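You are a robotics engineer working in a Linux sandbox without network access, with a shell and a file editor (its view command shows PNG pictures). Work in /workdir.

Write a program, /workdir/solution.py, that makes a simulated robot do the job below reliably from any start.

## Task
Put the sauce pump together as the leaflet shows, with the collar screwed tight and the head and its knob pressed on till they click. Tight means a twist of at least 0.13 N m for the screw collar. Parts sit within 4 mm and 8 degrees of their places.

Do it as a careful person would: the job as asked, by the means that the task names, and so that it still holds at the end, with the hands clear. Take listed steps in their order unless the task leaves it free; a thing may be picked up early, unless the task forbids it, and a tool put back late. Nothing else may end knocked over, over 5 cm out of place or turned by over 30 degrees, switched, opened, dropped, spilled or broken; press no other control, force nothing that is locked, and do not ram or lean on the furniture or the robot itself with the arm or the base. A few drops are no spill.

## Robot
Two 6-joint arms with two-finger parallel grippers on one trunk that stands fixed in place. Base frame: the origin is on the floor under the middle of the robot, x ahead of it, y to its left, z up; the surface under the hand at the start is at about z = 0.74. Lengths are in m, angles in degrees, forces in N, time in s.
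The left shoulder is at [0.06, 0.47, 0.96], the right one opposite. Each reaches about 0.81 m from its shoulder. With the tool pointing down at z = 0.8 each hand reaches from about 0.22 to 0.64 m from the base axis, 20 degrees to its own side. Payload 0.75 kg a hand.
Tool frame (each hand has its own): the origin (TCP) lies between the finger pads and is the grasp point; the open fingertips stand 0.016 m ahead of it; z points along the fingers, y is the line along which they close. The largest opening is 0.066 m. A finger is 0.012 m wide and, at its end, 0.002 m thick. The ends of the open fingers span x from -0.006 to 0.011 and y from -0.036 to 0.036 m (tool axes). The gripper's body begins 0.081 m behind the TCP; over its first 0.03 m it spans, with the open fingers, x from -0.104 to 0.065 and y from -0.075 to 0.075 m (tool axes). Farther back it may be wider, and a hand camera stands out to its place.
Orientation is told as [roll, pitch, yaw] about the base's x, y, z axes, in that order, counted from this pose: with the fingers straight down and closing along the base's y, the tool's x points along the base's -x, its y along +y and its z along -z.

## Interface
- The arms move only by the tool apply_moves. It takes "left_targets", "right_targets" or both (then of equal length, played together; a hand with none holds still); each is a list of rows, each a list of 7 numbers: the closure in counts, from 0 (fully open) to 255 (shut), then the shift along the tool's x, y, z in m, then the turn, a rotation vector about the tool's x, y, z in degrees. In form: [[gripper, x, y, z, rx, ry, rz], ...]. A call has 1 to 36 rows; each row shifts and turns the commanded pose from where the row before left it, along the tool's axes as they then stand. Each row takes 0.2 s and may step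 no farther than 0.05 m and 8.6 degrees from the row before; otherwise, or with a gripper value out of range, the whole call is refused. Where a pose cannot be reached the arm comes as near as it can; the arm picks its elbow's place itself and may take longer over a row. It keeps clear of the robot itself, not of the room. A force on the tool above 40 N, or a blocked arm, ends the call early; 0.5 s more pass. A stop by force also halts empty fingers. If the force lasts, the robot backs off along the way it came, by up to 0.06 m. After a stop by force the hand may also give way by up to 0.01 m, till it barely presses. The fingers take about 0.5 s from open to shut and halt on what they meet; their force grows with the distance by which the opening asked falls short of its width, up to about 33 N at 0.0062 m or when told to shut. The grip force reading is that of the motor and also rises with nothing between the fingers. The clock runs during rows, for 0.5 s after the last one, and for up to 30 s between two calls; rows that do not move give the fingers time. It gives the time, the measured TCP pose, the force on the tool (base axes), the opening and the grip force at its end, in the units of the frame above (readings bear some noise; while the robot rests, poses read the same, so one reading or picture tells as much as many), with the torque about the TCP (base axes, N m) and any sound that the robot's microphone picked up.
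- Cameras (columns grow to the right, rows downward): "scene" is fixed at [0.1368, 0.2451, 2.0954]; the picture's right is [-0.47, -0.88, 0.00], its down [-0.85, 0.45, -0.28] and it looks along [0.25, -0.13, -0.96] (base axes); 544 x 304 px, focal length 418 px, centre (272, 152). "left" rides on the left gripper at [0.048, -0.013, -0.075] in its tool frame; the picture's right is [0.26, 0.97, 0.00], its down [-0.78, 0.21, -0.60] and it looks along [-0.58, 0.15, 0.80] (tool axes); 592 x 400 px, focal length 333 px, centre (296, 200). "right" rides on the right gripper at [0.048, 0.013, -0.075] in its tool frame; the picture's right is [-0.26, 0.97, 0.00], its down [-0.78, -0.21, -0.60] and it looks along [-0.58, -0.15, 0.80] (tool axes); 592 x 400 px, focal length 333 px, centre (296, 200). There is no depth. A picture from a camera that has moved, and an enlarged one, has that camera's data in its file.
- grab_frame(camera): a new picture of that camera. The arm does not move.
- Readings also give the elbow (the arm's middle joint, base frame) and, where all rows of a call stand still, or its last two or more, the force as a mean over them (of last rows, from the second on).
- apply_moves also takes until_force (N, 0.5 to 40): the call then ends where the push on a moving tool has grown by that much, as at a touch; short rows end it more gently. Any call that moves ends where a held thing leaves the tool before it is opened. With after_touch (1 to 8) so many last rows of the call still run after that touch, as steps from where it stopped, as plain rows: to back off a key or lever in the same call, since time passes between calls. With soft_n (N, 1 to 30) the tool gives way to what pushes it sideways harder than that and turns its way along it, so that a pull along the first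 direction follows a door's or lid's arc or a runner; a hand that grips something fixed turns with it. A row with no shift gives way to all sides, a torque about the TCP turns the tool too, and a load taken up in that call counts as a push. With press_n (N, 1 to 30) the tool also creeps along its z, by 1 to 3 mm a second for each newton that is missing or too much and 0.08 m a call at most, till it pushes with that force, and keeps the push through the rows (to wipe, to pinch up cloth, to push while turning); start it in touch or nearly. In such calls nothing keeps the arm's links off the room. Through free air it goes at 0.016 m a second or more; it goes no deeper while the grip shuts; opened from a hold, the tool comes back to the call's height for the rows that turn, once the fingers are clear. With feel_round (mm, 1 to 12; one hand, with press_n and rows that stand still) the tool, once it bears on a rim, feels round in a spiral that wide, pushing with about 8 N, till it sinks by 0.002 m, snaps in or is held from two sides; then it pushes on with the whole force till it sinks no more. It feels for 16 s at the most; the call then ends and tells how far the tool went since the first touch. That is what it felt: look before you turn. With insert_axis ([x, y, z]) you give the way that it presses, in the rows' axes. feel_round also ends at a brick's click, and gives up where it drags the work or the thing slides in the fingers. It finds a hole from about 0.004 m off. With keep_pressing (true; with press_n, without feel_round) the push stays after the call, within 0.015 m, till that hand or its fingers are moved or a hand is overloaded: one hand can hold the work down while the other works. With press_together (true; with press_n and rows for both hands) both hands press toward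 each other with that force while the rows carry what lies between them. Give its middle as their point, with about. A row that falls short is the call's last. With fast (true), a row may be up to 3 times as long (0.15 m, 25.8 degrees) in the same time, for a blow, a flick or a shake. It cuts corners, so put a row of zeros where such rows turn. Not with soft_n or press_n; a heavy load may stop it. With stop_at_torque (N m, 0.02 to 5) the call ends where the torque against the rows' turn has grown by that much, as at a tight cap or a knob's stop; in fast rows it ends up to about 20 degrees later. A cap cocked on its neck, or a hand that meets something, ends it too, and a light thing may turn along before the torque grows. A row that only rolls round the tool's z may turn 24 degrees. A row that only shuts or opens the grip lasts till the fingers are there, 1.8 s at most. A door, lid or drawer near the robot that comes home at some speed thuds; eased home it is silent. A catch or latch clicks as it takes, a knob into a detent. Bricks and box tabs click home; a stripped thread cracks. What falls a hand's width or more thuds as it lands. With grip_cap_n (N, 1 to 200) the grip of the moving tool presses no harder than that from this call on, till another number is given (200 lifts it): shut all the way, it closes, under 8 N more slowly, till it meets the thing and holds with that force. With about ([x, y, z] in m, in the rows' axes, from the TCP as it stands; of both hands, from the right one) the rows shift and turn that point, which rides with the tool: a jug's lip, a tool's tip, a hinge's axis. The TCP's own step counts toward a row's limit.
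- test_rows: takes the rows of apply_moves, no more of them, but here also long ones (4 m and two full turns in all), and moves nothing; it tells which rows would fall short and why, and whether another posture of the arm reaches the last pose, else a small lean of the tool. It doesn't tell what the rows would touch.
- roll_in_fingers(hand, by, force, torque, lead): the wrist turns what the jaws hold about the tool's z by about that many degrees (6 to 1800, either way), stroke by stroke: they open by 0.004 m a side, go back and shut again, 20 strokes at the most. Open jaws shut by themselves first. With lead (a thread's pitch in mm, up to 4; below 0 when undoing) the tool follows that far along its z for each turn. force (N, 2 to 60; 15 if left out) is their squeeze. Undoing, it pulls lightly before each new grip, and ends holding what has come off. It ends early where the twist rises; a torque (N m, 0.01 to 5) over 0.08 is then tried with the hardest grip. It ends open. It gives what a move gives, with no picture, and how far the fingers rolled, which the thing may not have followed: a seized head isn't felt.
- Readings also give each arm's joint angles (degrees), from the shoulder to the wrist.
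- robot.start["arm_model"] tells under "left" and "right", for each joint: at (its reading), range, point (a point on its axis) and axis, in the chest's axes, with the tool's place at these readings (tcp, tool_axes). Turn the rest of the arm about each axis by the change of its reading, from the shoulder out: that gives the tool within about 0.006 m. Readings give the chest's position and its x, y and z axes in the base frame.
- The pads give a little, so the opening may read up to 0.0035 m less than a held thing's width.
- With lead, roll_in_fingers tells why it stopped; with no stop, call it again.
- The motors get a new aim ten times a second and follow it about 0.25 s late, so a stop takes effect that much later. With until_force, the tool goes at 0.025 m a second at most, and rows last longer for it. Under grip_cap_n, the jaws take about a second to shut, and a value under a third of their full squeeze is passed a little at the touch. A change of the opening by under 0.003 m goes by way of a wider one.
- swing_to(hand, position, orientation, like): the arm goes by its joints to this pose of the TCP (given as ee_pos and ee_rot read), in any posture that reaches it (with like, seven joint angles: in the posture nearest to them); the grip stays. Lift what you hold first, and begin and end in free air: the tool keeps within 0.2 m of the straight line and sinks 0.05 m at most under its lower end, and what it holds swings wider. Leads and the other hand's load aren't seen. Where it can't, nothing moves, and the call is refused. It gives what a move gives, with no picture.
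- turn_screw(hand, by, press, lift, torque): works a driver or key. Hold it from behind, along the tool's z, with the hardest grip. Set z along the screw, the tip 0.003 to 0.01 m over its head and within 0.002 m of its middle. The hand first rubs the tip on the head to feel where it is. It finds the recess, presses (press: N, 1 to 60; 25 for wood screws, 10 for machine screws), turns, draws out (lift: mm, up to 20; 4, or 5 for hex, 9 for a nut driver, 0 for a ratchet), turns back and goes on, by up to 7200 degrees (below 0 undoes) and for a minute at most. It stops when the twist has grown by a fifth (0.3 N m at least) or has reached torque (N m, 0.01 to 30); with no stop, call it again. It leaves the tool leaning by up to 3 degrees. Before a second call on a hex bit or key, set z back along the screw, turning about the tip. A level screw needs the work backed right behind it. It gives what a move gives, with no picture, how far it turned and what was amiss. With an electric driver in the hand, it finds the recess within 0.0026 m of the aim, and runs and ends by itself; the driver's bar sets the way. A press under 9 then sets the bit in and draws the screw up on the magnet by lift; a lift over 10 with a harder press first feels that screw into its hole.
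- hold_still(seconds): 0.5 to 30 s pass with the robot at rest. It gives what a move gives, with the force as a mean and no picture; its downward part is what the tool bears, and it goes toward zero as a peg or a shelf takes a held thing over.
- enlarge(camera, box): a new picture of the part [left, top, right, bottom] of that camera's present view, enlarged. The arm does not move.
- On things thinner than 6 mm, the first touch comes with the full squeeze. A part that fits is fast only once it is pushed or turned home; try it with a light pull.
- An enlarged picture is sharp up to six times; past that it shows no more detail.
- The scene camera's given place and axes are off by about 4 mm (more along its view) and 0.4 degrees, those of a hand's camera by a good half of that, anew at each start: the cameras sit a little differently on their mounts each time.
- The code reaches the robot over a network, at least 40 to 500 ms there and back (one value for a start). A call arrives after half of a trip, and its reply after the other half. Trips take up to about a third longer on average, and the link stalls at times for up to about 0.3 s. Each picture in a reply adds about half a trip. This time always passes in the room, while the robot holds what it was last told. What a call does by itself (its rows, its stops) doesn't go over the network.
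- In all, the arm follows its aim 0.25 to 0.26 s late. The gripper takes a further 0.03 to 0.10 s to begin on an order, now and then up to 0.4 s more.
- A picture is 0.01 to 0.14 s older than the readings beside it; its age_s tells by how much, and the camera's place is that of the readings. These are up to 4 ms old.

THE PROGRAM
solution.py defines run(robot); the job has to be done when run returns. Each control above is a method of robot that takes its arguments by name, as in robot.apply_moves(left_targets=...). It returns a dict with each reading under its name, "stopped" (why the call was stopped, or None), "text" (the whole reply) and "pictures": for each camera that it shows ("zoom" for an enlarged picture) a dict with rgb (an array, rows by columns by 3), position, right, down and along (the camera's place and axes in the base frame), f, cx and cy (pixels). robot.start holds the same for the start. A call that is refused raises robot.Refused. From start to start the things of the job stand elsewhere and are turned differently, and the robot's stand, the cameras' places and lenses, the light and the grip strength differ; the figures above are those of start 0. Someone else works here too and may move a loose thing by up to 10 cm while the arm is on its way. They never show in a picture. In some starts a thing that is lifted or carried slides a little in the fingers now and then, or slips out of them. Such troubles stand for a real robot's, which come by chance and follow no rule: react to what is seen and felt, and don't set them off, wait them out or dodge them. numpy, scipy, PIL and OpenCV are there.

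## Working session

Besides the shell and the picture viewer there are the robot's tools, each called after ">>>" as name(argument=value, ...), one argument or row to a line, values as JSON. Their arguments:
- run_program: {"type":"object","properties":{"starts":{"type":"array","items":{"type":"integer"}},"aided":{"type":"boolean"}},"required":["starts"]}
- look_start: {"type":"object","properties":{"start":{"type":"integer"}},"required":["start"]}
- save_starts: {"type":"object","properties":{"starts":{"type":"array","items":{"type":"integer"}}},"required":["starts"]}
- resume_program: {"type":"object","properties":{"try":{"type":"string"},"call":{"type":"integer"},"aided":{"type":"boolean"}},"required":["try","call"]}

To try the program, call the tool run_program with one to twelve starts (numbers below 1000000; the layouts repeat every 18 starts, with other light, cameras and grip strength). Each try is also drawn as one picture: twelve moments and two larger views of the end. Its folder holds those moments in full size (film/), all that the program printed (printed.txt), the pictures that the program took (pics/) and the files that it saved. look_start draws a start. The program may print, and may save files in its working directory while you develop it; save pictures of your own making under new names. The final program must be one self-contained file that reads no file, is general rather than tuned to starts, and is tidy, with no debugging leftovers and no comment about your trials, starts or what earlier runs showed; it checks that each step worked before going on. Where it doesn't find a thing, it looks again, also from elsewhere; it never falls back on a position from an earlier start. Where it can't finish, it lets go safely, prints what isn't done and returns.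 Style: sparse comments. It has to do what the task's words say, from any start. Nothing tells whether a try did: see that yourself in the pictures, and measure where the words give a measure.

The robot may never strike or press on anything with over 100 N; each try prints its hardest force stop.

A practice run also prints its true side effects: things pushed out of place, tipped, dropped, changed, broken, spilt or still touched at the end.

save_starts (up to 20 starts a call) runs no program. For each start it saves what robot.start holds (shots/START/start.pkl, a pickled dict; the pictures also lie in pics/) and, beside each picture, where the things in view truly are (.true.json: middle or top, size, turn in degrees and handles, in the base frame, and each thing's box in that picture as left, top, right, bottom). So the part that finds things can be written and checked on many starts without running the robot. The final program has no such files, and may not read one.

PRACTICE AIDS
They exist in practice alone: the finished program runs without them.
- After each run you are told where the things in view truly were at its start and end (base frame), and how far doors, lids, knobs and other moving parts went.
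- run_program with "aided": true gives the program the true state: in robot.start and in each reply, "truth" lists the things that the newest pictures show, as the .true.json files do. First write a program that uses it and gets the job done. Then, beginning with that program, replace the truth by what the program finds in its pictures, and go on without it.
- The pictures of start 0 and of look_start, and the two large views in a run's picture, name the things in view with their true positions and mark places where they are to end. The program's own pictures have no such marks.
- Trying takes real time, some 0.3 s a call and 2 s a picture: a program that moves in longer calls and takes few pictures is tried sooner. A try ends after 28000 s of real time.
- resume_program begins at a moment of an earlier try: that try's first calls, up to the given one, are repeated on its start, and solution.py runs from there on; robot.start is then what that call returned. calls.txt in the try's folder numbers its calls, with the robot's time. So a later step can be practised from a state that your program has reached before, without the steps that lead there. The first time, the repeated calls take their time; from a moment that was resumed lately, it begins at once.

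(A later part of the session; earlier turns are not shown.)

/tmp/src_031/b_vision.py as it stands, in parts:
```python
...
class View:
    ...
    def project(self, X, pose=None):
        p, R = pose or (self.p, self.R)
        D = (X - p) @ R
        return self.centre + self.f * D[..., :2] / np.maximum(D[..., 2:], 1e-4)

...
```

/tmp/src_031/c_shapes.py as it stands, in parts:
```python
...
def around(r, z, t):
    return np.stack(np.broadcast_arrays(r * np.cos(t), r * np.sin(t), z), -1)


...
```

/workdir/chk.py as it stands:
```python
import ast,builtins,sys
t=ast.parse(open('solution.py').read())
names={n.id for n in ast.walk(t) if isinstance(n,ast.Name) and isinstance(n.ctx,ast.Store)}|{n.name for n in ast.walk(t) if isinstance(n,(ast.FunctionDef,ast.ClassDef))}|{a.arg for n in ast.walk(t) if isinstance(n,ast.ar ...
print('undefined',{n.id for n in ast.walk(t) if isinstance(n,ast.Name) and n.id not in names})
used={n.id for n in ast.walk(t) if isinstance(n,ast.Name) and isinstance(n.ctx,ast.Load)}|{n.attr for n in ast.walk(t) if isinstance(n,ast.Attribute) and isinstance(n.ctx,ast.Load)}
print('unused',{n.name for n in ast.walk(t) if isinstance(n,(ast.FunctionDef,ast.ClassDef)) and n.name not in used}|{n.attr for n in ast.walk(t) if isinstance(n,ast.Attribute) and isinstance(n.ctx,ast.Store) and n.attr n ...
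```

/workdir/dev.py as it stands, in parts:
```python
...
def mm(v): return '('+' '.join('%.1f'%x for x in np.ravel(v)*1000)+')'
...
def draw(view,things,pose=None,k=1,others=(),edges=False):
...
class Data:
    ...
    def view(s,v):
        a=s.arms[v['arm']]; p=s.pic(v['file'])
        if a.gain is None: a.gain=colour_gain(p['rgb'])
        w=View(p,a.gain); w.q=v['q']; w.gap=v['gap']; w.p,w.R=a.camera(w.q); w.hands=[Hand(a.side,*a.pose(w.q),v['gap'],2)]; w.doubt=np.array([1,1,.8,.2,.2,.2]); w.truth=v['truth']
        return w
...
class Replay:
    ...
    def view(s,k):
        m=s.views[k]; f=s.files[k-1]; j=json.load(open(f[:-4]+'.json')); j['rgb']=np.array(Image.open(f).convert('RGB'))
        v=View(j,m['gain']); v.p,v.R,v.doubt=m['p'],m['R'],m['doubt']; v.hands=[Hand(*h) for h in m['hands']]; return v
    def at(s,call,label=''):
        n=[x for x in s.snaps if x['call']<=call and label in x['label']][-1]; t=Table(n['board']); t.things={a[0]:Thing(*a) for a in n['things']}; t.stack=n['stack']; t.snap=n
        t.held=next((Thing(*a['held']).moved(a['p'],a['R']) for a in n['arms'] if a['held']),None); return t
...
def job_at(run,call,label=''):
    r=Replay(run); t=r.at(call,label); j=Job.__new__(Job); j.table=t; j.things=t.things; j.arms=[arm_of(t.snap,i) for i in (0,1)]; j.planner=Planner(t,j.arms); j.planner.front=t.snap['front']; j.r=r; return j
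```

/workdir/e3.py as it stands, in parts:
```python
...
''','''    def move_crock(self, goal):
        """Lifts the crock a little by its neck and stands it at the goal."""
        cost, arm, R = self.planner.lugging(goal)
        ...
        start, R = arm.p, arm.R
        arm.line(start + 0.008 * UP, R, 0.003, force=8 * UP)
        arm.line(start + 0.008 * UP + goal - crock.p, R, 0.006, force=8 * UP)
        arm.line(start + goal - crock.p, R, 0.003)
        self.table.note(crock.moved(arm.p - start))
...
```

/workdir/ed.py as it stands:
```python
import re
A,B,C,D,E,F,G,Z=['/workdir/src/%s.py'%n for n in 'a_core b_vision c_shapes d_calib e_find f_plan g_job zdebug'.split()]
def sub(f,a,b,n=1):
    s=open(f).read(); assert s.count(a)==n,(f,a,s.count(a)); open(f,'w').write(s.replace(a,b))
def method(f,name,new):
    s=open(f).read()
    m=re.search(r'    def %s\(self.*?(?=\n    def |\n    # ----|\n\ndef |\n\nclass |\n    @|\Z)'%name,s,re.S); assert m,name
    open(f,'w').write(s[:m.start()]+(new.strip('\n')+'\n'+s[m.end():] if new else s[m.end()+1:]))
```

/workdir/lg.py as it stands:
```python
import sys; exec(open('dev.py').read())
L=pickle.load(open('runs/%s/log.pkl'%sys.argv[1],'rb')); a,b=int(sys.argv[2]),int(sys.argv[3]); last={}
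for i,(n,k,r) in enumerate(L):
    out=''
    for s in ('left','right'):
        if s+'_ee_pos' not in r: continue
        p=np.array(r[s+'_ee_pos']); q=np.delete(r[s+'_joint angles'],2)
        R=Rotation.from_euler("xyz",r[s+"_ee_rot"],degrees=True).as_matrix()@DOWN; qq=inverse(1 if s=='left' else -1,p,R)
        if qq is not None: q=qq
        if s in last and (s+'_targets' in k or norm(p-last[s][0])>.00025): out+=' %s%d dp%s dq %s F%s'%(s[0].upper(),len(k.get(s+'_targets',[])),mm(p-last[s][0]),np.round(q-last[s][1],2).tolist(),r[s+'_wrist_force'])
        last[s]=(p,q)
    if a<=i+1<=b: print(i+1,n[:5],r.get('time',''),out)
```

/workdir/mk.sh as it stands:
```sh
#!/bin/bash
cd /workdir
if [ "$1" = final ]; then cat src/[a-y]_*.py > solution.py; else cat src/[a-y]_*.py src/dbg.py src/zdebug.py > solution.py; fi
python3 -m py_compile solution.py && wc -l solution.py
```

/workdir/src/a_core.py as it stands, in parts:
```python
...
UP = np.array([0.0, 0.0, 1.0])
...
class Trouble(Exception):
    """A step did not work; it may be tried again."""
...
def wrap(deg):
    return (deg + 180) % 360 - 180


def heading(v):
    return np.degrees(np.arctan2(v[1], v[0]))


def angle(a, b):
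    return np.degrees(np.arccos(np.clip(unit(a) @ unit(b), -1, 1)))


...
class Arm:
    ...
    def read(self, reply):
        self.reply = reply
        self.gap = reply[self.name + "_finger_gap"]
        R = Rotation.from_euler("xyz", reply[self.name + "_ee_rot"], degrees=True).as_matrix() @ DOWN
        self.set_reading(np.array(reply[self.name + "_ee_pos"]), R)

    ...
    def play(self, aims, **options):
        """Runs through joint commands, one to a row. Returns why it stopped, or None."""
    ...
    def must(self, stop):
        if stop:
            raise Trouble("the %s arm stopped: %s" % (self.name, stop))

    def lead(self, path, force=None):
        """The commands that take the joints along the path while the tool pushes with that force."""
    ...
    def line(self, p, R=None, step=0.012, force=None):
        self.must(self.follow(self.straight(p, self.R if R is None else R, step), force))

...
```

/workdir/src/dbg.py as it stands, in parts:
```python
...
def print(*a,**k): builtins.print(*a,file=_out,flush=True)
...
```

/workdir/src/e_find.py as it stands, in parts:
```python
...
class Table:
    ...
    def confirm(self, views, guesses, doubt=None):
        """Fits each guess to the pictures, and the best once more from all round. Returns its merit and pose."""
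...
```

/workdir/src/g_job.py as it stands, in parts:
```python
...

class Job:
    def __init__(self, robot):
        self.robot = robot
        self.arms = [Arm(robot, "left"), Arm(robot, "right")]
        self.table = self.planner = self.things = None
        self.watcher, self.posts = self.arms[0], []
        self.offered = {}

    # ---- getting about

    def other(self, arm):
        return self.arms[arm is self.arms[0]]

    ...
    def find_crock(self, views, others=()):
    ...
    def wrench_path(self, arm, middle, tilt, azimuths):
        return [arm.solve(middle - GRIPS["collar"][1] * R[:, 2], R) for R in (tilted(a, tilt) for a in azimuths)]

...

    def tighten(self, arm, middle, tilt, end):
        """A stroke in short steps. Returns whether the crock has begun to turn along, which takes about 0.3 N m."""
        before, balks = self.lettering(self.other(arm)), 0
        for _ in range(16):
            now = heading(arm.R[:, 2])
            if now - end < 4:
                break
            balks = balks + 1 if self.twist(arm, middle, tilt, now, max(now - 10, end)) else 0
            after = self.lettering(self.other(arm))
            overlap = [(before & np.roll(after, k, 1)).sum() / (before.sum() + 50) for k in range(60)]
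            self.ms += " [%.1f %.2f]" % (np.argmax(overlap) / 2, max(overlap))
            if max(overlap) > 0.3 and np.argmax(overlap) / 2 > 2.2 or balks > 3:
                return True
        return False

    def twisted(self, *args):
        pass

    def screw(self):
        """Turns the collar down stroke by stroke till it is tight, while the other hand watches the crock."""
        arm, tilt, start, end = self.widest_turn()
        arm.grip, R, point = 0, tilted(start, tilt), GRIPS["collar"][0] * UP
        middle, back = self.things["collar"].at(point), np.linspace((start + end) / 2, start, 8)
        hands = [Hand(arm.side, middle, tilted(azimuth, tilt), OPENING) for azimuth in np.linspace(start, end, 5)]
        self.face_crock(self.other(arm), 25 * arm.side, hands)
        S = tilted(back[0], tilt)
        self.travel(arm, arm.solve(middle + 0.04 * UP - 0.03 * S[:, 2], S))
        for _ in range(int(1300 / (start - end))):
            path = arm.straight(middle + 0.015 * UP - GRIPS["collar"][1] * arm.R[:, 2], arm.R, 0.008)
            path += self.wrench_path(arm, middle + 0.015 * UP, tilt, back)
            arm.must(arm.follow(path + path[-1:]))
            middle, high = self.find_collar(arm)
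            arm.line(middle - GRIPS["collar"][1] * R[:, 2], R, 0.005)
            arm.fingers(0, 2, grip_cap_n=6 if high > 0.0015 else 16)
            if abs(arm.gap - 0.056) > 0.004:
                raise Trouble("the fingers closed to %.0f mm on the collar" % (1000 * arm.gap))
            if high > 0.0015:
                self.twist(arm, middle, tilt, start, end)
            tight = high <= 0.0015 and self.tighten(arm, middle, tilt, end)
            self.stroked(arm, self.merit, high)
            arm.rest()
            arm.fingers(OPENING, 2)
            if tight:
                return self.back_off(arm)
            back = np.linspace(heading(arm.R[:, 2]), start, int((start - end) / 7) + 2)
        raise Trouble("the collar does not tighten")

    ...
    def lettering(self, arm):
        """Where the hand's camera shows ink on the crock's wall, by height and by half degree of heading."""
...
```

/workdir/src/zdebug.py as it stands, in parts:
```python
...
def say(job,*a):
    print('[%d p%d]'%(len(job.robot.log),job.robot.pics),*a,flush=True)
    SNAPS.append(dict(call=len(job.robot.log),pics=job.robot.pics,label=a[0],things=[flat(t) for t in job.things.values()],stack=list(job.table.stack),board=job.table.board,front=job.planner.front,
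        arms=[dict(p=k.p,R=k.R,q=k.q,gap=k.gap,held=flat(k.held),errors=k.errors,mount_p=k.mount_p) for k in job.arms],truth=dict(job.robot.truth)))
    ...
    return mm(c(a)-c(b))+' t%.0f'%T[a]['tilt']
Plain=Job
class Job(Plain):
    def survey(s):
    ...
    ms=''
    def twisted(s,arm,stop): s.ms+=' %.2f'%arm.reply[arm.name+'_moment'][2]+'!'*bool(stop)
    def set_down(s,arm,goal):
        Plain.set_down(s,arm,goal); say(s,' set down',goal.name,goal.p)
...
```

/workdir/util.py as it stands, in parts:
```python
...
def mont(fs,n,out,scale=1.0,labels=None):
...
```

```bash
cd /workdir && cat > an48.py <<'EOF'
exec(open('dev.py').read())
def ink(view,crock):
    turn,z=np.meshgrid(np.arange(0,360,.5),np.arange(.016,.058,.001))
    r,g,_=cv2.split(view.at(view.rgb,view.project(crock.at(around(.06,z,np.radians(turn)))))+1)
    plain=[cv2.morphologyEx(c,cv2.MORPH_CLOSE,np.ones((1,15),np.uint8)) for c in (r,g)]
    return (g<.88*plain[1])&(r/plain[0]>1.03*g/plain[1])&(abs(wrap(turn-heading(view.p-crock.p)))<58)
def shift(a,b):
    return max(((a&np.roll(b,(j,k),(0,1))).sum()/(a.sum()+50),k/2,j) for k in range(-20,60) for j in range(-3,4))
ims=[]
for run,call,ks in (('035_start30',372,(96,97,98)),('035_start35',339,(95,96,97,98,99,100,101,102,103,105,106,107,108,109))):
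    j=job_at(run,call); ref=None
    for k in ks:
        v=j.r.view(k); j.find_crock([v]); c0=j.things['crock']
        m,c=j.table.confirm([v],[c0],[3,3,1,2,2,0])
        a,b=ink(v,c0),ink(v,c)
        ref=ref or (a,b)
        print(k,mm(c0.p),'%.2f'%j.crock_share,np.round(shift(ref[0],a),2),'|',mm(c.p),'%.2f t%.1f'%(m,angle(c.axis,UP)),np.round(shift(ref[1],b),2))
        if k in (96,98,109): ims+=[draw(v,[c0]),draw(v,[c])]
mont(ims[:4]+ims[-2:],2,'pics/m1.png',.9)
EOF
python3 an48.py
```

```text
96 (498.7 107.6 749.3) 0.84 [0.96 0.   0.  ] | (499.6 108.5 749.4) 0.78 t0.3 [0.97 0.   0.  ]
97 (498.8 108.2 749.3) 0.83 [ 0.87 -0.5   0.  ] | (499.5 109.2 749.5) 0.79 t0.3 [ 0.84 -0.5   0.  ]
98 (498.7 108.4 749.3) 0.81 [ 0.84 -1.    0.  ] | (499.3 108.8 749.4) 0.76 t0.3 [ 0.85 -0.5   0.  ]
95 (502.1 20.5 749.7) 0.89 [0.97 0.   0.  ] | (500.4 20.0 749.9) 0.78 t0.2 [0.97 0.   0.  ]
96 (500.2 19.7 749.7) 0.94 [ 0.83  1.5  -1.  ] | (499.3 19.2 750.0) 0.88 t0.1 [0.83 2.   0.  ]
97 (499.5 19.4 749.7) 0.94 [ 0.8  2.  -1. ] | (498.6 19.6 750.0) 0.88 t0.1 [0.84 1.5  0.  ]
98 (498.9 19.4 749.7) 0.94 [ 0.81  1.5  -2.  ] | (498.4 19.7 750.0) 0.87 t0.1 [0.83 1.5  0.  ]
99 (499.0 19.6 749.7) 0.94 [ 0.82  1.5  -2.  ] | (498.5 19.9 750.0) 0.89 t0.1 [0.85 1.5  0.  ]
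100 (499.0 19.6 749.7) 0.94 [ 0.84  1.5  -2.  ] | (498.8 19.5 749.9) 0.88 t0.1 [0.81 2.   0.  ]
101 (499.1 19.7 749.7) 0.90 [ 0.82  1.5  -2.  ] | (498.8 20.0 749.9) 0.85 t0.1 [0.82 2.   1.  ]
102 (499.1 19.8 749.7) 0.89 [ 0.83  1.5  -2.  ] | (499.0 19.1 749.9) 0.84 t0.2 [0.76 2.5  1.  ]
103 (499.1 19.8 749.7) 0.89 [ 0.84  1.5  -2.  ] | (498.9 19.2 749.9) 0.84 t0.2 [0.75 3.   1.  ]
105 (499.6 19.6 749.7) 0.90 [ 0.8  2.  -1. ] | (498.1 19.6 750.0) 0.80 t0.0 [0.83 2.   0.  ]
106 (498.5 19.7 749.7) 0.94 [ 0.82  2.   -2.  ] | (498.3 19.0 750.2) 0.88 t0.2 [0.76 3.   1.  ]
107 (497.3 19.4 749.7) 0.94 [ 0.78  3.   -2.  ] | (496.9 19.3 750.2) 0.89 t0.2 [0.82 3.5  0.  ]
108 (496.8 19.1 749.7) 0.94 [ 0.78  3.5  -2.  ] | (496.3 19.4 750.1) 0.87 t0.1 [0.8 3.  0. ]
109 (498.2 19.1 749.7) 0.94 [0.73 4.5  0.  ] | (496.4 19.6 750.1) 0.88 t0.1 [0.83 3.   0.  ]
```

View /workdir/pics/m1.png

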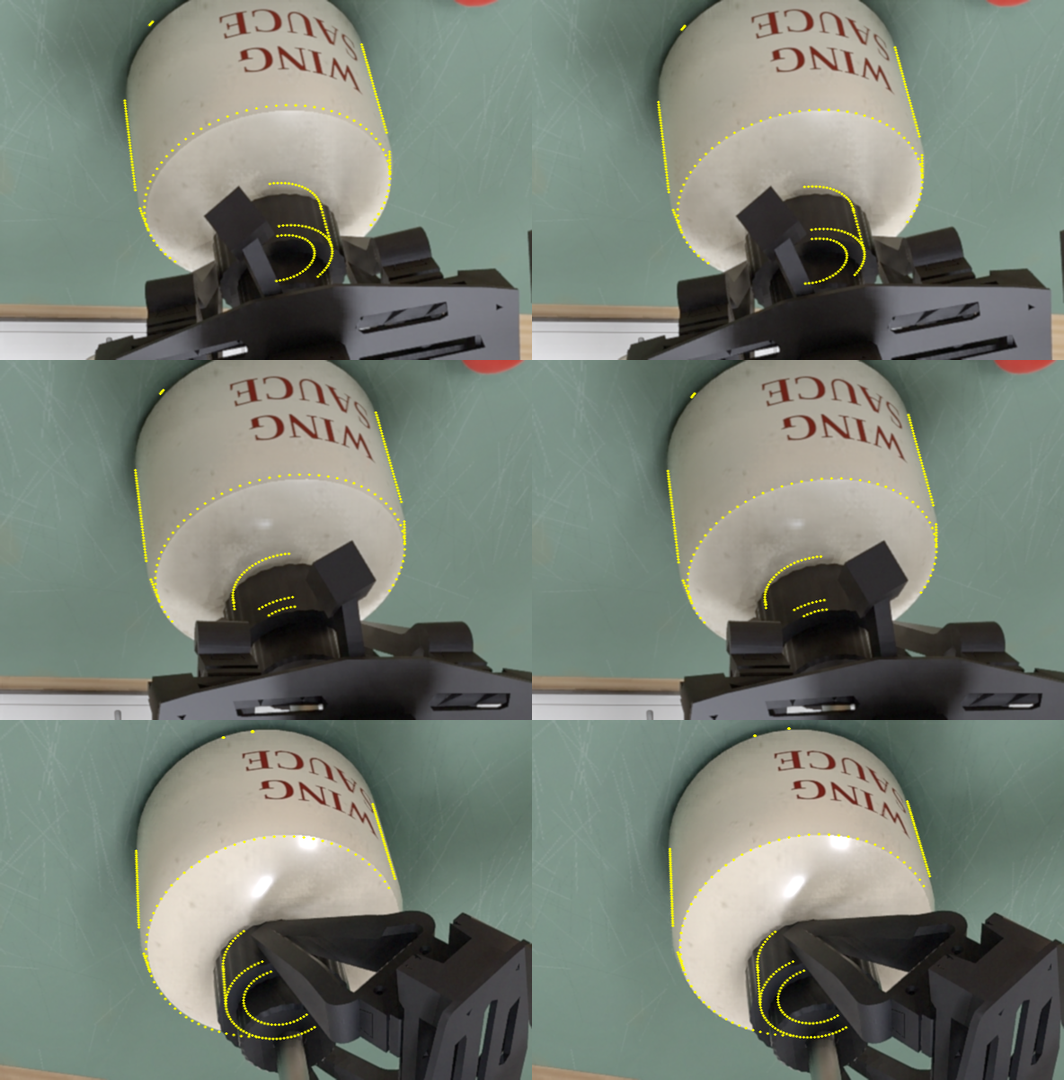

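```bash
cd /workdir && python3 lg.py 035_start30 46 55 | cut -c1-260; python3 lg.py 035_start30 83 90 | cut -c1-260
```

```text
46 apply 115.8  L4 dp(-0.1 0.0 -0.1) dq [0.01, -0.01, 0.04, -0.0, -0.03, 0.01] F[-0.3, 0.5, -1.3]
47 apply 117.5  L4 dp(-0.2 -0.8 0.1) dq [0.08, 0.0, -0.01, -0.04, -0.08, 0.2] F[-2.3, 2.4, -1.7]
48 apply 119.2  L4 dp(0.0 0.0 0.1) dq [0.0, 0.07, -0.16, 0.0, 0.19, -0.01] F[-6.2, 5.3, -1.4]
49 apply 120.7  L3 dp(3.2 -1.0 8.7) dq [0.0, 0.05, -1.77, -0.39, 1.52, 0.02] F[-5.2, 3.6, -15.6]
50 apply 124.1  L13 dp(-52.6 -52.6 -6.8) dq [7.91, -0.09, 1.53, -1.75, -1.13, 8.27] F[2.2, -4.1, -13.8]
51 apply 125.4  L2 dp(-0.4 1.8 -1.9) dq [-0.14, -0.41, 1.16, 0.11, -0.96, 0.26] F[7.1, -3.7, 0.2]
52 apply 126.9  L3 dp(-0.4 -0.8 -1.3) dq [-0.04, -0.02, 0.32, 0.37, -0.54, 0.02] F[3.3, -4.1, 0.9]
53 apply 128.6  L4 dp(-1.4 2.5 38.7) dq [0.0, -2.59, -2.85, -0.07, 5.76, -0.08] F[-0.4, 0.0, -2.5]
54 apply 130.0  L3 dp(-6.6 6.3 65.9) dq [0.11, -3.93, -5.64, 0.02, 9.79, -0.16] F[0.1, 0.5, -3.1]
55 grab_  
83 apply 190.2  L6 dp(-1.8 2.4 -1.5) dq [-0.06, -0.52, 1.25, 0.07, -0.63, 0.12] F[0.4, -0.2, 0.6]
84 apply 191.9  L4 dp(0.0 -0.1 -0.1) dq [0.01, 0.02, -0.02, -0.0, 0.0, 0.01] F[2.8, -1.1, 0.1]
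85 apply 193.3  L3 dp(-0.6 0.8 2.5) dq [0.0, 0.07, -0.69, -0.04, 1.22, -0.01] F[-2.3, 3.5, -15.0]
86 apply 196.6  L12 dp(48.2 46.8 -0.3) dq [-7.2, 0.92, -1.67, 1.64, 0.86, -7.78] F[-8.0, 5.2, -12.0]
87 apply 197.9  L2 dp(0.5 -0.1 -0.5) dq [0.03, -0.13, 0.37, -0.15, -0.58, 0.09] F[0.4, -3.0, 3.7]
88 apply 199.3  L3 dp(0.9 0.1 0.1) dq [-0.05, 0.05, -0.11, -0.06, -0.06, -0.12] F[2.2, -0.7, 0.6]
89 apply 201.0  L4 dp(-1.8 3.6 37.1) dq [-0.15, -2.0, -3.65, -0.06, 6.67, 0.27] F[-0.1, 0.5, -2.4]
90 apply 202.5  L3 dp(-3.2 9.3 60.4) dq [-0.4, -2.86, -6.47, -0.37, 10.08, 0.08] F[-0.3, -0.4, -3.0]
```

```bash
cd /workdir && cat > e4.py <<'EOF'
from ed import *
method(G,'twist','''
    def twist(self, arm, middle, tilt, start, end, torque):
        """Turns the gripped collar from one heading to another. Returns whether it balked."""
        path = self.wrench_path(arm, middle - 0.0005 * UP, tilt, np.linspace(start, end, int((start - end) / 2.6) + 2)[1:])
        stop = arm.play(arm.lead(path, -4 * UP), stop_at_torque=torque)
        if stop and "torque" not in stop:
            arm.must(stop)
        return bool(stop)
''')
method(G,'tighten','''
    def tighten(self, arm, middle, tilt, end):
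        """A stroke in short steps. Returns whether the crock turns along, which takes about 0.3 N m."""
        inks, balks = [self.lettering(self.other(arm))], 0
        while heading(arm.R[:, 2]) - end > 3 and len(inks) < 20:
            now = heading(arm.R[:, 2])
            balks = balks + 1 if self.twist(arm, middle, tilt, now, max(now - 7, end), 0.5) else 0
            inks.append(self.lettering(self.other(arm)))
            if label_turn(inks[-3:][0], inks[-1]) >= 5 or balks > 2:
                return True
        return False
''')
method(G,'twisted','')
method(G,'stroked','')
sub(G,"self.twist(arm, middle, tilt, start, end)\n","self.twist(arm, middle, tilt, start, end, 0.2)\n")
sub(G,"            self.stroked(arm, self.merit, high)\n","")
sub(G,'''

class Job:''','''

def label_turn(before, after):
    """How far the crock has turned clockwise between two maps of its ink."""
    shared, turn = max(((before & np.roll(after, (up, k), (0, 1))).sum(), k / 2) for k in range(-16, 40) for up in range(-3, 4))
    if shared < 0.45 * min(before.sum(), after.sum()) + 40:
        raise Trouble("the crock's label does not show")
    return turn


class Job:''')
sub(Z,'''    def twisted(s,arm,stop): s.ms+=' %.2f'%arm.reply[arm.name+'_moment'][2]+'!'*bool(stop)
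''','''    def twist(s,arm,*a):
        r=Plain.twist(s,arm,*a); Job.ms+=' %.2f'%arm.reply[arm.name+'_moment'][2]+'!'*r; return r
    def find_collar(s,arm):
        s.stroked(arm); r=Plain.find_collar(s,arm); Job.ms='%.2f high %.1f m'%(s.merit,r[1]*1000); return r
    def screw(s):
        try: Plain.screw(s)
        finally: s.stroked(None)
''')
method(Z,'stroked','''
    def stroked(s,arm):
        T=s.robot.truth
        if Job.ms: say(s,' stroke',Job.ms,*([T['crock']['centre'][:2],T['crock']['yaw'],wrap(T['collar']['yaw']-T['crock']['yaw'])] if 'collar' in T else [])); Job.ms=''
''')
sub(Z,"Plain=Job\n","""_lt=label_turn
def label_turn(a,b):
    t=_lt(a,b); Job.ms+='[%.1f]'%t; return t
Plain=Job
""")
sub(G,'''        arm.line(start + 0.008 * UP, R, 0.003, force=8 * UP)
        arm.line(start + 0.008 * UP + goal - crock.p, R, 0.006, force=8 * UP)
''','''        arm.line(start + 0.006 * UP, R, 0.003, force=10 * UP)
        arm.line(start + 0.006 * UP + goal - crock.p, R, 0.006, force=10 * UP)
''')
sub(G,"Lifts the crock a little by its neck and stands it at the goal.","Takes the crock's weight by its neck and draws it to the goal.")
EOF
python3 e4.py && ./mk.sh && python3 chk.py
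```

```text
Traceback (most recent call last):
  File "/workdir/e4.py", line 49, in <module>
    method(Z,'stroked','''
    ~~~~~~^^^^^^^^^^^^^^^^
  File "/workdir/ed.py", line 7, in method
    m=re.search(r'    def %s\(self.*?(?=\n    def |\n    # ----|\n\ndef |\n\nclass |\n    @|\Z)'%name,s,re.S); assert m,name
                                                                                                                      ^
AssertionError: stroked
```

>>> run_program(
  starts=[48,18,21,22,24,26],
  aided=true,
)

```text
start 48: the program ran to its end; ended at 1125 s after 532 calls; force stops 0; side effects: none; picture: runs/036_start48/film.png
truly, at the start (base frame, m): pump barrel middle [0.343, 0.118, 0.796], turned -9.0 degrees; valve ball middle [0.347, 0.246, 0.748], turned -23.0 degrees; pump spring middle [0.345, -0.011, 0.77], turned -125.0 degrees; pump plunger middle [0.535, 0.35, 0.8], turned -90.0 degrees; screw collar middle [0.564, -0.062, 0.771], turned -96.0 degrees; pump head middle [0.442, -0.246, 0.768], turned -17.0 degrees; push knob middle [0.611, 0.084, 0.76], turned 149.0 degrees; sauce crock middle [0.505, 0.11, 0.804], turned -90.0 degrees; brown drumette middle [0.47, -0.338, 0.758], turned -176.0 degrees; green prep board middle [0.535, 0.11, 0.749], turned -90.0 degrees; yellow drumette middle [0.47, -0.399, 0.759], turned -2.0 degrees; oblong dish middle [0.47, -0.4, 0.746], turned 180.0 degrees; red drumette middle [0.47, -0.462, 0.758], turned 176.0 degrees
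truly, at the end (base frame, m): pump plunger middle [0.5, 0.105, 0.888], turned -110.0 degrees; screw collar middle [0.501, 0.106, 0.862], turned -67.0 degrees; pump head middle [0.467, 0.108, 0.939], turned -95.0 degrees; push knob middle [0.499, 0.105, 0.958], turned 128.0 degrees; yellow drumette middle [0.47, -0.399, 0.759], turned -2.0 degrees; red drumette middle [0.47, -0.462, 0.758], turned 176.0 degrees; oblong dish middle [0.47, -0.4, 0.746], turned 180.0 degrees; brown drumette middle [0.47, -0.338, 0.758], turned -176.0 degrees; dip tub middle [0.51, -0.6, 0.756], turned -90.0 degrees

start 18: the program ran to its end; ended at 1069 s after 458 calls; force stops 0; side effects: none; picture: runs/036_start18/film.png
truly, at the start (base frame, m): pump barrel middle [0.628, -0.06, 0.806], turned 132.0 degrees; valve ball middle [0.549, 0.345, 0.758], turned -34.0 degrees; pump spring middle [0.343, 0.125, 0.77], turned -33.0 degrees; pump plunger middle [0.535, 0.25, 0.8], turned -90.0 degrees; screw collar middle [0.525, 0.169, 0.771], turned -20.0 degrees; pump head middle [0.507, -0.213, 0.768], turned -5.0 degrees; push knob middle [0.353, 0.001, 0.75], turned 101.0 degrees; sauce crock middle [0.505, 0.01, 0.804], turned -90.0 degrees; green prep board middle [0.535, 0.01, 0.749], turned -90.0 degrees
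truly, at the end (base frame, m): pump plunger middle [0.501, 0.01, 0.888], turned -92.0 degrees; screw collar middle [0.501, 0.01, 0.863], turned -22.0 degrees; pump head middle [0.468, 0.013, 0.94], turned -94.0 degrees; push knob middle [0.501, 0.01, 0.958], turned 70.0 degrees; yellow drumette middle [0.47, -0.499, 0.759], turned -2.0 degrees; brown drumette middle [0.47, -0.438, 0.758], turned -176.0 degrees; oblong dish middle [0.47, -0.5, 0.746], turned 180.0 degrees; red drumette middle [0.47, -0.562, 0.758], turned 176.0 degrees; dip tub middle [0.51, -0.7, 0.756], turned -90.0 degrees

start 21: the program ran to its end; ended at 1117 s after 486 calls; force stops 0; side effects: none; picture: runs/036_start21/film.png
truly, at the start (base frame, m): pump barrel middle [0.62, 0.329, 0.806], turned -96.0 degrees; valve ball middle [0.521, 0.215, 0.758], turned -108.0 degrees; pump spring middle [0.387, 0.225, 0.77], turned 2.0 degrees; pump plunger middle [0.585, 0.25, 0.8], turned -90.0 degrees; screw collar middle [0.439, -0.182, 0.771], turned -86.0 degrees; pump head middle [0.693, -0.06, 0.768], turned 148.0 degrees; push knob middle [0.51, -0.242, 0.76], turned -90.0 degrees; sauce crock middle [0.555, 0.01, 0.804], turned -90.0 degrees; green prep board middle [0.585, 0.01, 0.749], turned -90.0 degrees; brown drumette middle [0.52, -0.438, 0.758], turned -176.0 degrees
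truly, at the end (base frame, m): pump plunger middle [0.551, 0.009, 0.888], turned -155.0 degrees; screw collar middle [0.552, 0.009, 0.864], turned -84.0 degrees; pump head middle [0.518, 0.013, 0.94], turned -97.0 degrees; push knob middle [0.551, 0.009, 0.958], turned -155.0 degrees; yellow drumette middle [0.52, -0.499, 0.759], turned -2.0 degrees; brown drumette middle [0.52, -0.438, 0.758], turned -176.0 degrees; oblong dish middle [0.52, -0.5, 0.746], turned 180.0 degrees; red drumette middle [0.52, -0.562, 0.758], turned 176.0 degrees

start 22: the program ran to its end; ended at 636 s after 254 calls; force stops 0; side effects: pp collar is still touched; picture: runs/036_start22/film.png
truly, at the start (base frame, m): pump barrel middle [0.515, 0.283, 0.806], turned 50.0 degrees; valve ball middle [0.42, 0.13, 0.758], turned 9.0 degrees; pump spring middle [0.335, 0.234, 0.77], turned -116.0 degrees; pump plunger middle [0.535, 0.35, 0.8], turned -90.0 degrees; screw collar middle [0.415, -0.011, 0.771], turned 47.0 degrees; pump head middle [0.341, -0.103, 0.758], turned -7.0 degrees; push knob middle [0.409, -0.149, 0.76], turned 142.0 degrees; sauce crock middle [0.505, 0.11, 0.804], turned -90.0 degrees; green prep board middle [0.535, 0.11, 0.749], turned -90.0 degrees; brown drumette middle [0.47, -0.338, 0.758], turned -176.0 degrees; yellow drumette middle [0.47, -0.399, 0.759], turned -2.0 degrees
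truly, at the end (base frame, m): pump barrel middle [0.504, 0.11, 0.822], turned 43.0 degrees; pump plunger middle [0.504, 0.109, 0.888], turned -110.0 degrees; pump head middle [0.341, -0.103, 0.758], turned -7.0 degrees; push knob middle [0.409, -0.149, 0.76], turned 142.0 degrees; yellow drumette middle [0.47, -0.399, 0.759], turned -2.0 degrees; red drumette middle [0.47, -0.462, 0.758], turned 176.0 degrees; oblong dish middle [0.47, -0.4, 0.746], turned 180.0 degrees; brown drumette middle [0.47, -0.338, 0.758], turned -176.0 degrees; dip tub middle [0.51, -0.6, 0.756], turned -90.0 degrees

start 24: the program ran to its end; ended at 1050 s after 406 calls; force stops 0; side effects: none; picture: runs/036_start24/film.png
truly, at the start (base frame, m): pump barrel middle [0.469, 0.342, 0.806], turned -139.0 degrees; valve ball middle [0.48, 0.156, 0.758], turned 95.0 degrees; pump spring middle [0.361, 0.052, 0.77], turned -143.0 degrees; pump plunger middle [0.535, 0.25, 0.8], turned -90.0 degrees; screw collar middle [0.479, -0.313, 0.771], turned 22.0 degrees; pump head middle [0.343, -0.059, 0.761], turned -116.0 degrees; push knob middle [0.556, -0.113, 0.76], turned 78.0 degrees; sauce crock middle [0.505, 0.01, 0.804], turned -90.0 degrees; brown drumette middle [0.47, -0.438, 0.758], turned -176.0 degrees; green prep board middle [0.535, 0.01, 0.749], turned -90.0 degrees; yellow drumette middle [0.47, -0.499, 0.759], turned -2.0 degrees; oblong dish middle [0.47, -0.5, 0.746], turned 180.0 degrees
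truly, at the end (base frame, m): pump plunger middle [0.497, 0.01, 0.888], turned -95.0 degrees; screw collar middle [0.498, 0.009, 0.864], turned -170.0 degrees; pump head middle [0.464, 0.014, 0.94], turned -97.0 degrees; push knob middle [0.497, 0.009, 0.959], turned 93.0 degrees; yellow drumette middle [0.47, -0.499, 0.759], turned -2.0 degrees; brown drumette middle [0.47, -0.438, 0.758], turned -176.0 degrees; oblong dish middle [0.47, -0.5, 0.746], turned 180.0 degrees; red drumette middle [0.47, -0.562, 0.758], turned 176.0 degrees; dip tub middle [0.51, -0.7, 0.756], turned -90.0 degrees

start 26: the program ran to its end; ended at 972 s after 443 calls; force stops 0; side effects: none; picture: runs/036_start26/film.png
truly, at the start (base frame, m): pump barrel middle [0.396, -0.131, 0.806], turned 160.0 degrees; valve ball middle [0.534, 0.286, 0.758], turned 123.0 degrees; pump spring middle [0.383, -0.055, 0.78], turned -33.0 degrees; pump plunger middle [0.535, 0.25, 0.8], turned -90.0 degrees; screw collar middle [0.344, 0.021, 0.761], turned -169.0 degrees; pump head middle [0.499, -0.317, 0.768], turned 93.0 degrees; push knob middle [0.606, -0.042, 0.76], turned 75.0 degrees; sauce crock middle [0.505, 0.01, 0.804], turned -90.0 degrees; green prep board middle [0.535, 0.01, 0.749], turned -90.0 degrees
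truly, at the end (base frame, m): pump plunger middle [0.501, 0.01, 0.888], turned -96.0 degrees; screw collar middle [0.502, 0.01, 0.862], turned 167.0 degrees; pump head middle [0.468, 0.011, 0.94], turned -92.0 degrees; push knob middle [0.501, 0.01, 0.958], turned 33.0 degrees; yellow drumette middle [0.47, -0.499, 0.759], turned -2.0 degrees; brown drumette middle [0.47, -0.438, 0.758], turned -176.0 degrees; oblong dish middle [0.47, -0.5, 0.746], turned 180.0 degrees; red drumette middle [0.47, -0.562, 0.758], turned 176.0 degrees; dip tub middle [0.51, -0.7, 0.756], turned -90.0 degrees
```

```bash
cd /workdir && python3 - <<'EOF'
from ed import *
import re
s=open(Z).read()
s=re.sub(r"    def stroked\(s,arm,merit,high\):\n.*\n.*\n","""    def stroked(s,arm):
        T=s.robot.truth
        if Job.ms: say(s,' stroke',Job.ms,*([T['crock']['centre'][:2],T['crock']['yaw'],wrap(T['collar']['yaw']-T['crock']['yaw'])] if 'collar' in T else [])); Job.ms=''
""",s); open(Z,'w').write(s)
t=open('e4.py').read(); exec(t[t.index('sub(Z,"Plain=Job'):])
EOF
./mk.sh && python3 chk.py; cat > rep.sh <<'EOF'
#!/bin/bash
for d in runs/$1_start*; do echo == $d; grep "trouble\|not done\|False\|None\|set down\|REFUSED\| spout\| front\|LACK\|moved crock\|Error\|END" $d/dbg.txt | cut -c1-150; done
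EOF
chmod +x rep.sh; ./rep.sh 036
```

```text
2090 solution.py
undefined {'tries'}
unused {'__getattr__', '_'}
== runs/036_start18
trouble: the right arm stopped: stopped in row 7 (right hand): the held thing left the tool; the commanded pose is now the measured one
[348 p105]  front 176.0 [144. 208.] -94.0 -22.0 err(-2.1 -9.6 -0.6) tilt 0/0
[443 p126]  spout -10.7 0.58 err(-2.9 -8.5 -0.7) tilt 0/0 yaw -173/-174
[457 p128]  spout -0.4 0.61 err(-4.3 -9.9 -0.7) tilt 0/0 yaw 176/176
END calls 458 pics 128 real 1697 cpu 210
== runs/036_start21
[117 p40]   LACK 10
[159 p49]   LACK 14
[353 p92]  front 175.25 [144. 206.] -94.0 -84.0 err(2.7 -4.6 -0.4) tilt 0/0
[376 p95]  set down head [ 0.4673 -0.0746  0.75  ]
[468 p118]  spout -8.2 0.58 err(4.6 -4.3 -1.0) tilt 0/0 yaw -177/-176
[485 p120]  spout 2.2 0.56 err(3.0 -5.7 -1.1) tilt 1/0 yaw 173/173
END calls 486 pics 120 real 1790 cpu 228
== runs/036_start22
trouble: the left arm stopped: stopped in row 7 (left hand): the held thing left the tool; the commanded pose is now the measured one
trouble: the left arm stopped: stopped in row 11 (left hand): the held thing left the tool; the commanded pose is now the measured one
trouble: the fingers closed to 54 mm on the collar
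trouble: the collar can't be set down as it is held
trouble: the collar can't be set down as it is held
not done: the collar can't be set down as it is held
not done: the collar can't be set down as it is held
END calls 254 pics 98 real 853 cpu 186
== runs/036_start24
[311 p87]  front 172.75 [142. 204.] -97.0 -170.0 err(1.7 6.0 -0.5) tilt 0/0
[405 p109]  spout 0.2 0.58 err(4.9 4.7 -1.1) tilt 1/1 yaw 173/173
END calls 406 pics 109 real 1636 cpu 198
== runs/036_start26
[90 p36]   LACK 8
[144 p51]   LACK 8
[327 p95]  front 176.63625000000002 [145. 208.] -93.0 167.0 err(-1.9 -8.2 -0.3) tilt 0/0
[348 p98]  set down head [ 0.4923 -0.158   0.75  ]
[428 p118]  spout -9.3 0.62 err(-2.0 -7.6 -0.6) tilt 0/0 yaw -174/-174
[442 p120]  spout -0.9 0.61 err(-0.5 -9.3 -1.0) tilt 0/0 yaw 178/178
END calls 443 pics 120 real 1587 cpu 288
== runs/036_start48
[54 p24]  moved crock [0.4473 0.0602 0.7498] [0.4485 0.0626 0.7498] err(-4.5 3.7 -0.2) tilt 0/0 -89.0
trouble: the knob is not where it was
[86 p38]  set down knob [0.4105 0.1931 0.75  ]
[100 p40]  moved crock [0.5003 0.1132 0.7498] [0.4967 0.1095 0.7498] err(-5.4 3.6 -0.2) tilt 0/0 -95.0
[141 p48]   LACK 13
[266 p79]  set down collar [ 0.4105 -0.0269  0.75  ]
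[405 p116]  front 174.75 [144. 206.] -96.0 -67.0 err(-3.8 3.1 -0.2) tilt 0/0
[427 p119]  set down head [ 0.4105 -0.0269  0.75  ]
[438 p121]   LACK 10
[516 p139]  spout 6.3 0.70 err(-2.4 3.3 -0.4) tilt 0/1 yaw 168/168
[531 p141]  spout -0.3 0.71 err(-2.4 3.1 -0.2) tilt 0/1 yaw 175/175
END calls 532 pics 141 real 1749 cpu 259
```

```bash
cd /workdir && tail -32 runs/036_start22/dbg.txt | cut -c1-260; grep -n -B3 -A3 "left the tool" runs/036_start18/dbg.txt runs/035_start35/dbg.txt | cut -c1-200 | cut -d/ -f3-
```

```text
[155 p58]  enter True (0.7 -0.8 6.3) (-1.6 0.8 -12.3) 
[156 p58]  lowered spring (0.2 -0.9 -1.0) [4.8, -4.1, -0.7]  sep 52
[162 p59] CHECK spring True 1.16 true (0.0 -1.0 4.0) t0
[165 p60]  sight plunger left 1 0.87 err(3.4 -3.6 -0.4) tilt 0/0
[167 p61]  sight plunger left 2 0.85 err(3.5 -3.4 -1.0) tilt 0/0
[171 p61]  grasp plunger tilt 20 cost 0.0 gap 10.7 [13. 20. 98.  3. 42.  2.]
[179 p64]   in hand [0.67 0.67] (-0.3 1.6 1.0) 0.3
[179 p64]  measure [0.84 0.69 0.75] tip (-1.3 0.7 23.0) mid (-0.9 0.3 129.0) t0.9 true (-1.0 1.0 129.0) t1
[188 p67]   in hand [0.68 0.68] (-0.0 0.6 1.5) 0.3
[188 p67]  measure [0.81 0.68 0.7 ] tip (0.2 -0.6 6.7) mid (0.0 -0.8 112.7) t0.1 true (0.0 0.0 113.0) t0
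[189 p67]  enter True (0.2 -0.6 6.7) (-1.5 0.9 -9.3) 
[190 p67]  lowered plunger (-1.3 -0.4 -2.7) [5.5, -3.8, 1.3]  sep 52
[196 p68] CHECK plunger True 0.68 high -0.1 true (-1.0 -1.0 84.0) t0 crock 0.62 err(2.6 -3.1 -0.4) tilt 0/0
[199 p69]  sight collar left 1 0.70 err(3.5 -4.0 -1.2) tilt 0/0
[201 p70]  sight collar left 2 0.71 err(3.9 -3.7 -2.9) tilt 0/0
[205 p70]  grasp collar tilt 27 cost 1.6 gap 55.2 [ 56.  43.  74. -13.  40.  37.]
   [206] {'heard': 'thud', 'stopped in row 11 (left hand)': 'the held thing left the tool; the commanded pose is now the measured one'}
trouble: the left arm stopped: stopped in row 11 (left hand): the held thing left the tool; the commanded pose is now the measured one
[217 p78] survey cro(2.6 -3.1 -0.4) kno(2.9 -3.9 0.1) hea(2.3 -3.2 -0.0) bar(3.6 -3.6 -0.4) plu(2.6 -2.8 -0.6) col(2.5 -4.0 -0.7)
[219 p79]  sight collar left 1 0.59 err(3.9 -4.4 -2.4) tilt 90/90
[221 p80]  sight collar left 2 0.59 err(2.7 -5.7 -3.7) tilt 90/90
trouble: the fingers closed to 54 mm on the collar
[236 p88] survey cro(2.6 -3.1 -0.4) kno(2.9 -3.9 0.1) hea(2.3 -3.2 -0.0) bar(3.6 -3.6 -0.4) plu(2.6 -2.8 -0.6) col(0.7 -8.7 -3.7)
[238 p89]  sight collar left 1 0.59 err(3.2 -3.7 -1.5) tilt 90/90
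[240 p90]  sight collar left 2 0.59 err(3.3 -3.6 -4.4) tilt 90/90
[244 p90]  grasp collar tilt 91 cost 12.7 gap 54.9 [ 30.  36.  85.  28.  60. -11.]
trouble: the collar can't be set down as it is held
[254 p98] survey cro(2.6 -3.1 -0.4) kno(2.9 -3.9 0.1) hea(2.3 -3.2 -0.0) bar(3.6 -3.6 -0.4) plu(2.6 -2.8 -0.6)
trouble: the collar can't be set down as it is held
not done: the collar can't be set down as it is held
not done: the collar can't be set down as it is held
END calls 254 pics 98 real 853 cpu 186
dbg.txt-3-[43 p26] cal right [0.26 0.34] [ 2.2 -0.5  0.6 -5.3  0.7 -0.5]
dbg.txt-4-[45 p27]  sight barrel right 1 0.72 err(-2.0 -7.7 0.1) tilt 1/0
dbg.txt-5-[47 p28]  sight barrel right 2 0.65 err(-1.8 -7.4 -0.2) tilt 1/0
dbg.txt:6:   [55] {'stopped in row 7 (right hand)': 'the held thing left the tool; the commanded pose is now the measured one'}
dbg.txt:7:trouble: the right arm stopped: stopped in row 7 (right hand): the held thing left the tool; the commanded pose is now the measured one
dbg.txt-8-[70 p40] survey cro(-2.5 -8.6 -0.2) kno(-1.8 -10.1 -2.2) bal(-6.8 -8.7 -0.1) col(-4.4 -8.2 -0.2) plu(-5.4 -8.2 -0.1) hea(0.2 -8.6 0.0) spr(-4.1 -10.5 0.1) bar(-1.3 -7.5 -0.0
dbg.txt-9-[72 p41]  sight barrel right 1 0.72 err(-1.7 -7.8 0.1) tilt 1/0
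dbg.txt-10-[74 p42]  sight barrel right 2 0.62 err(-0.7 -8.2 0.2) tilt 1/0
--
dbg.txt-3-[37 p20] cal right [0.22 0.4 ] [-2.  -0.4 -0.4  6.2  0.5 -3. ]
dbg.txt-4-[39 p21]  sight barrel right 1 0.77 err(-2.2 9.6 0.1) tilt 1/0
dbg.txt-5-[41 p22]  sight barrel right 2 0.67 err(-2.2 9.1 0.2) tilt 1/0
dbg.txt:6:   [48] {'stopped in row 7 (right hand)': 'the held thing left the tool; the commanded pose is now the measured one'}
dbg.txt:7:trouble: the right arm stopped: stopped in row 7 (right hand): the held thing left the tool; the commanded pose is now the measured one
dbg.txt-8-[57 p28] survey cro(-2.0 8.5 -0.2) kno(-0.8 8.5 0.0) bal(-2.1 8.5 -0.1) col(-2.1 8.1 -2.1) plu(-2.6 8.9 -0.0) hea(-1.5 8.1 0.0) spr(-2.7 8.6 0.0) bar(-1.6 8.7 -0.0)
dbg.txt-9-[59 p29]  sight barrel right 1 0.76 err(-1.5 9.6 0.0) tilt 1/0
dbg.txt-10-[61 p30]  sight barrel right 2 0.67 err(-1.9 8.9 0.1) tilt 1/0
```

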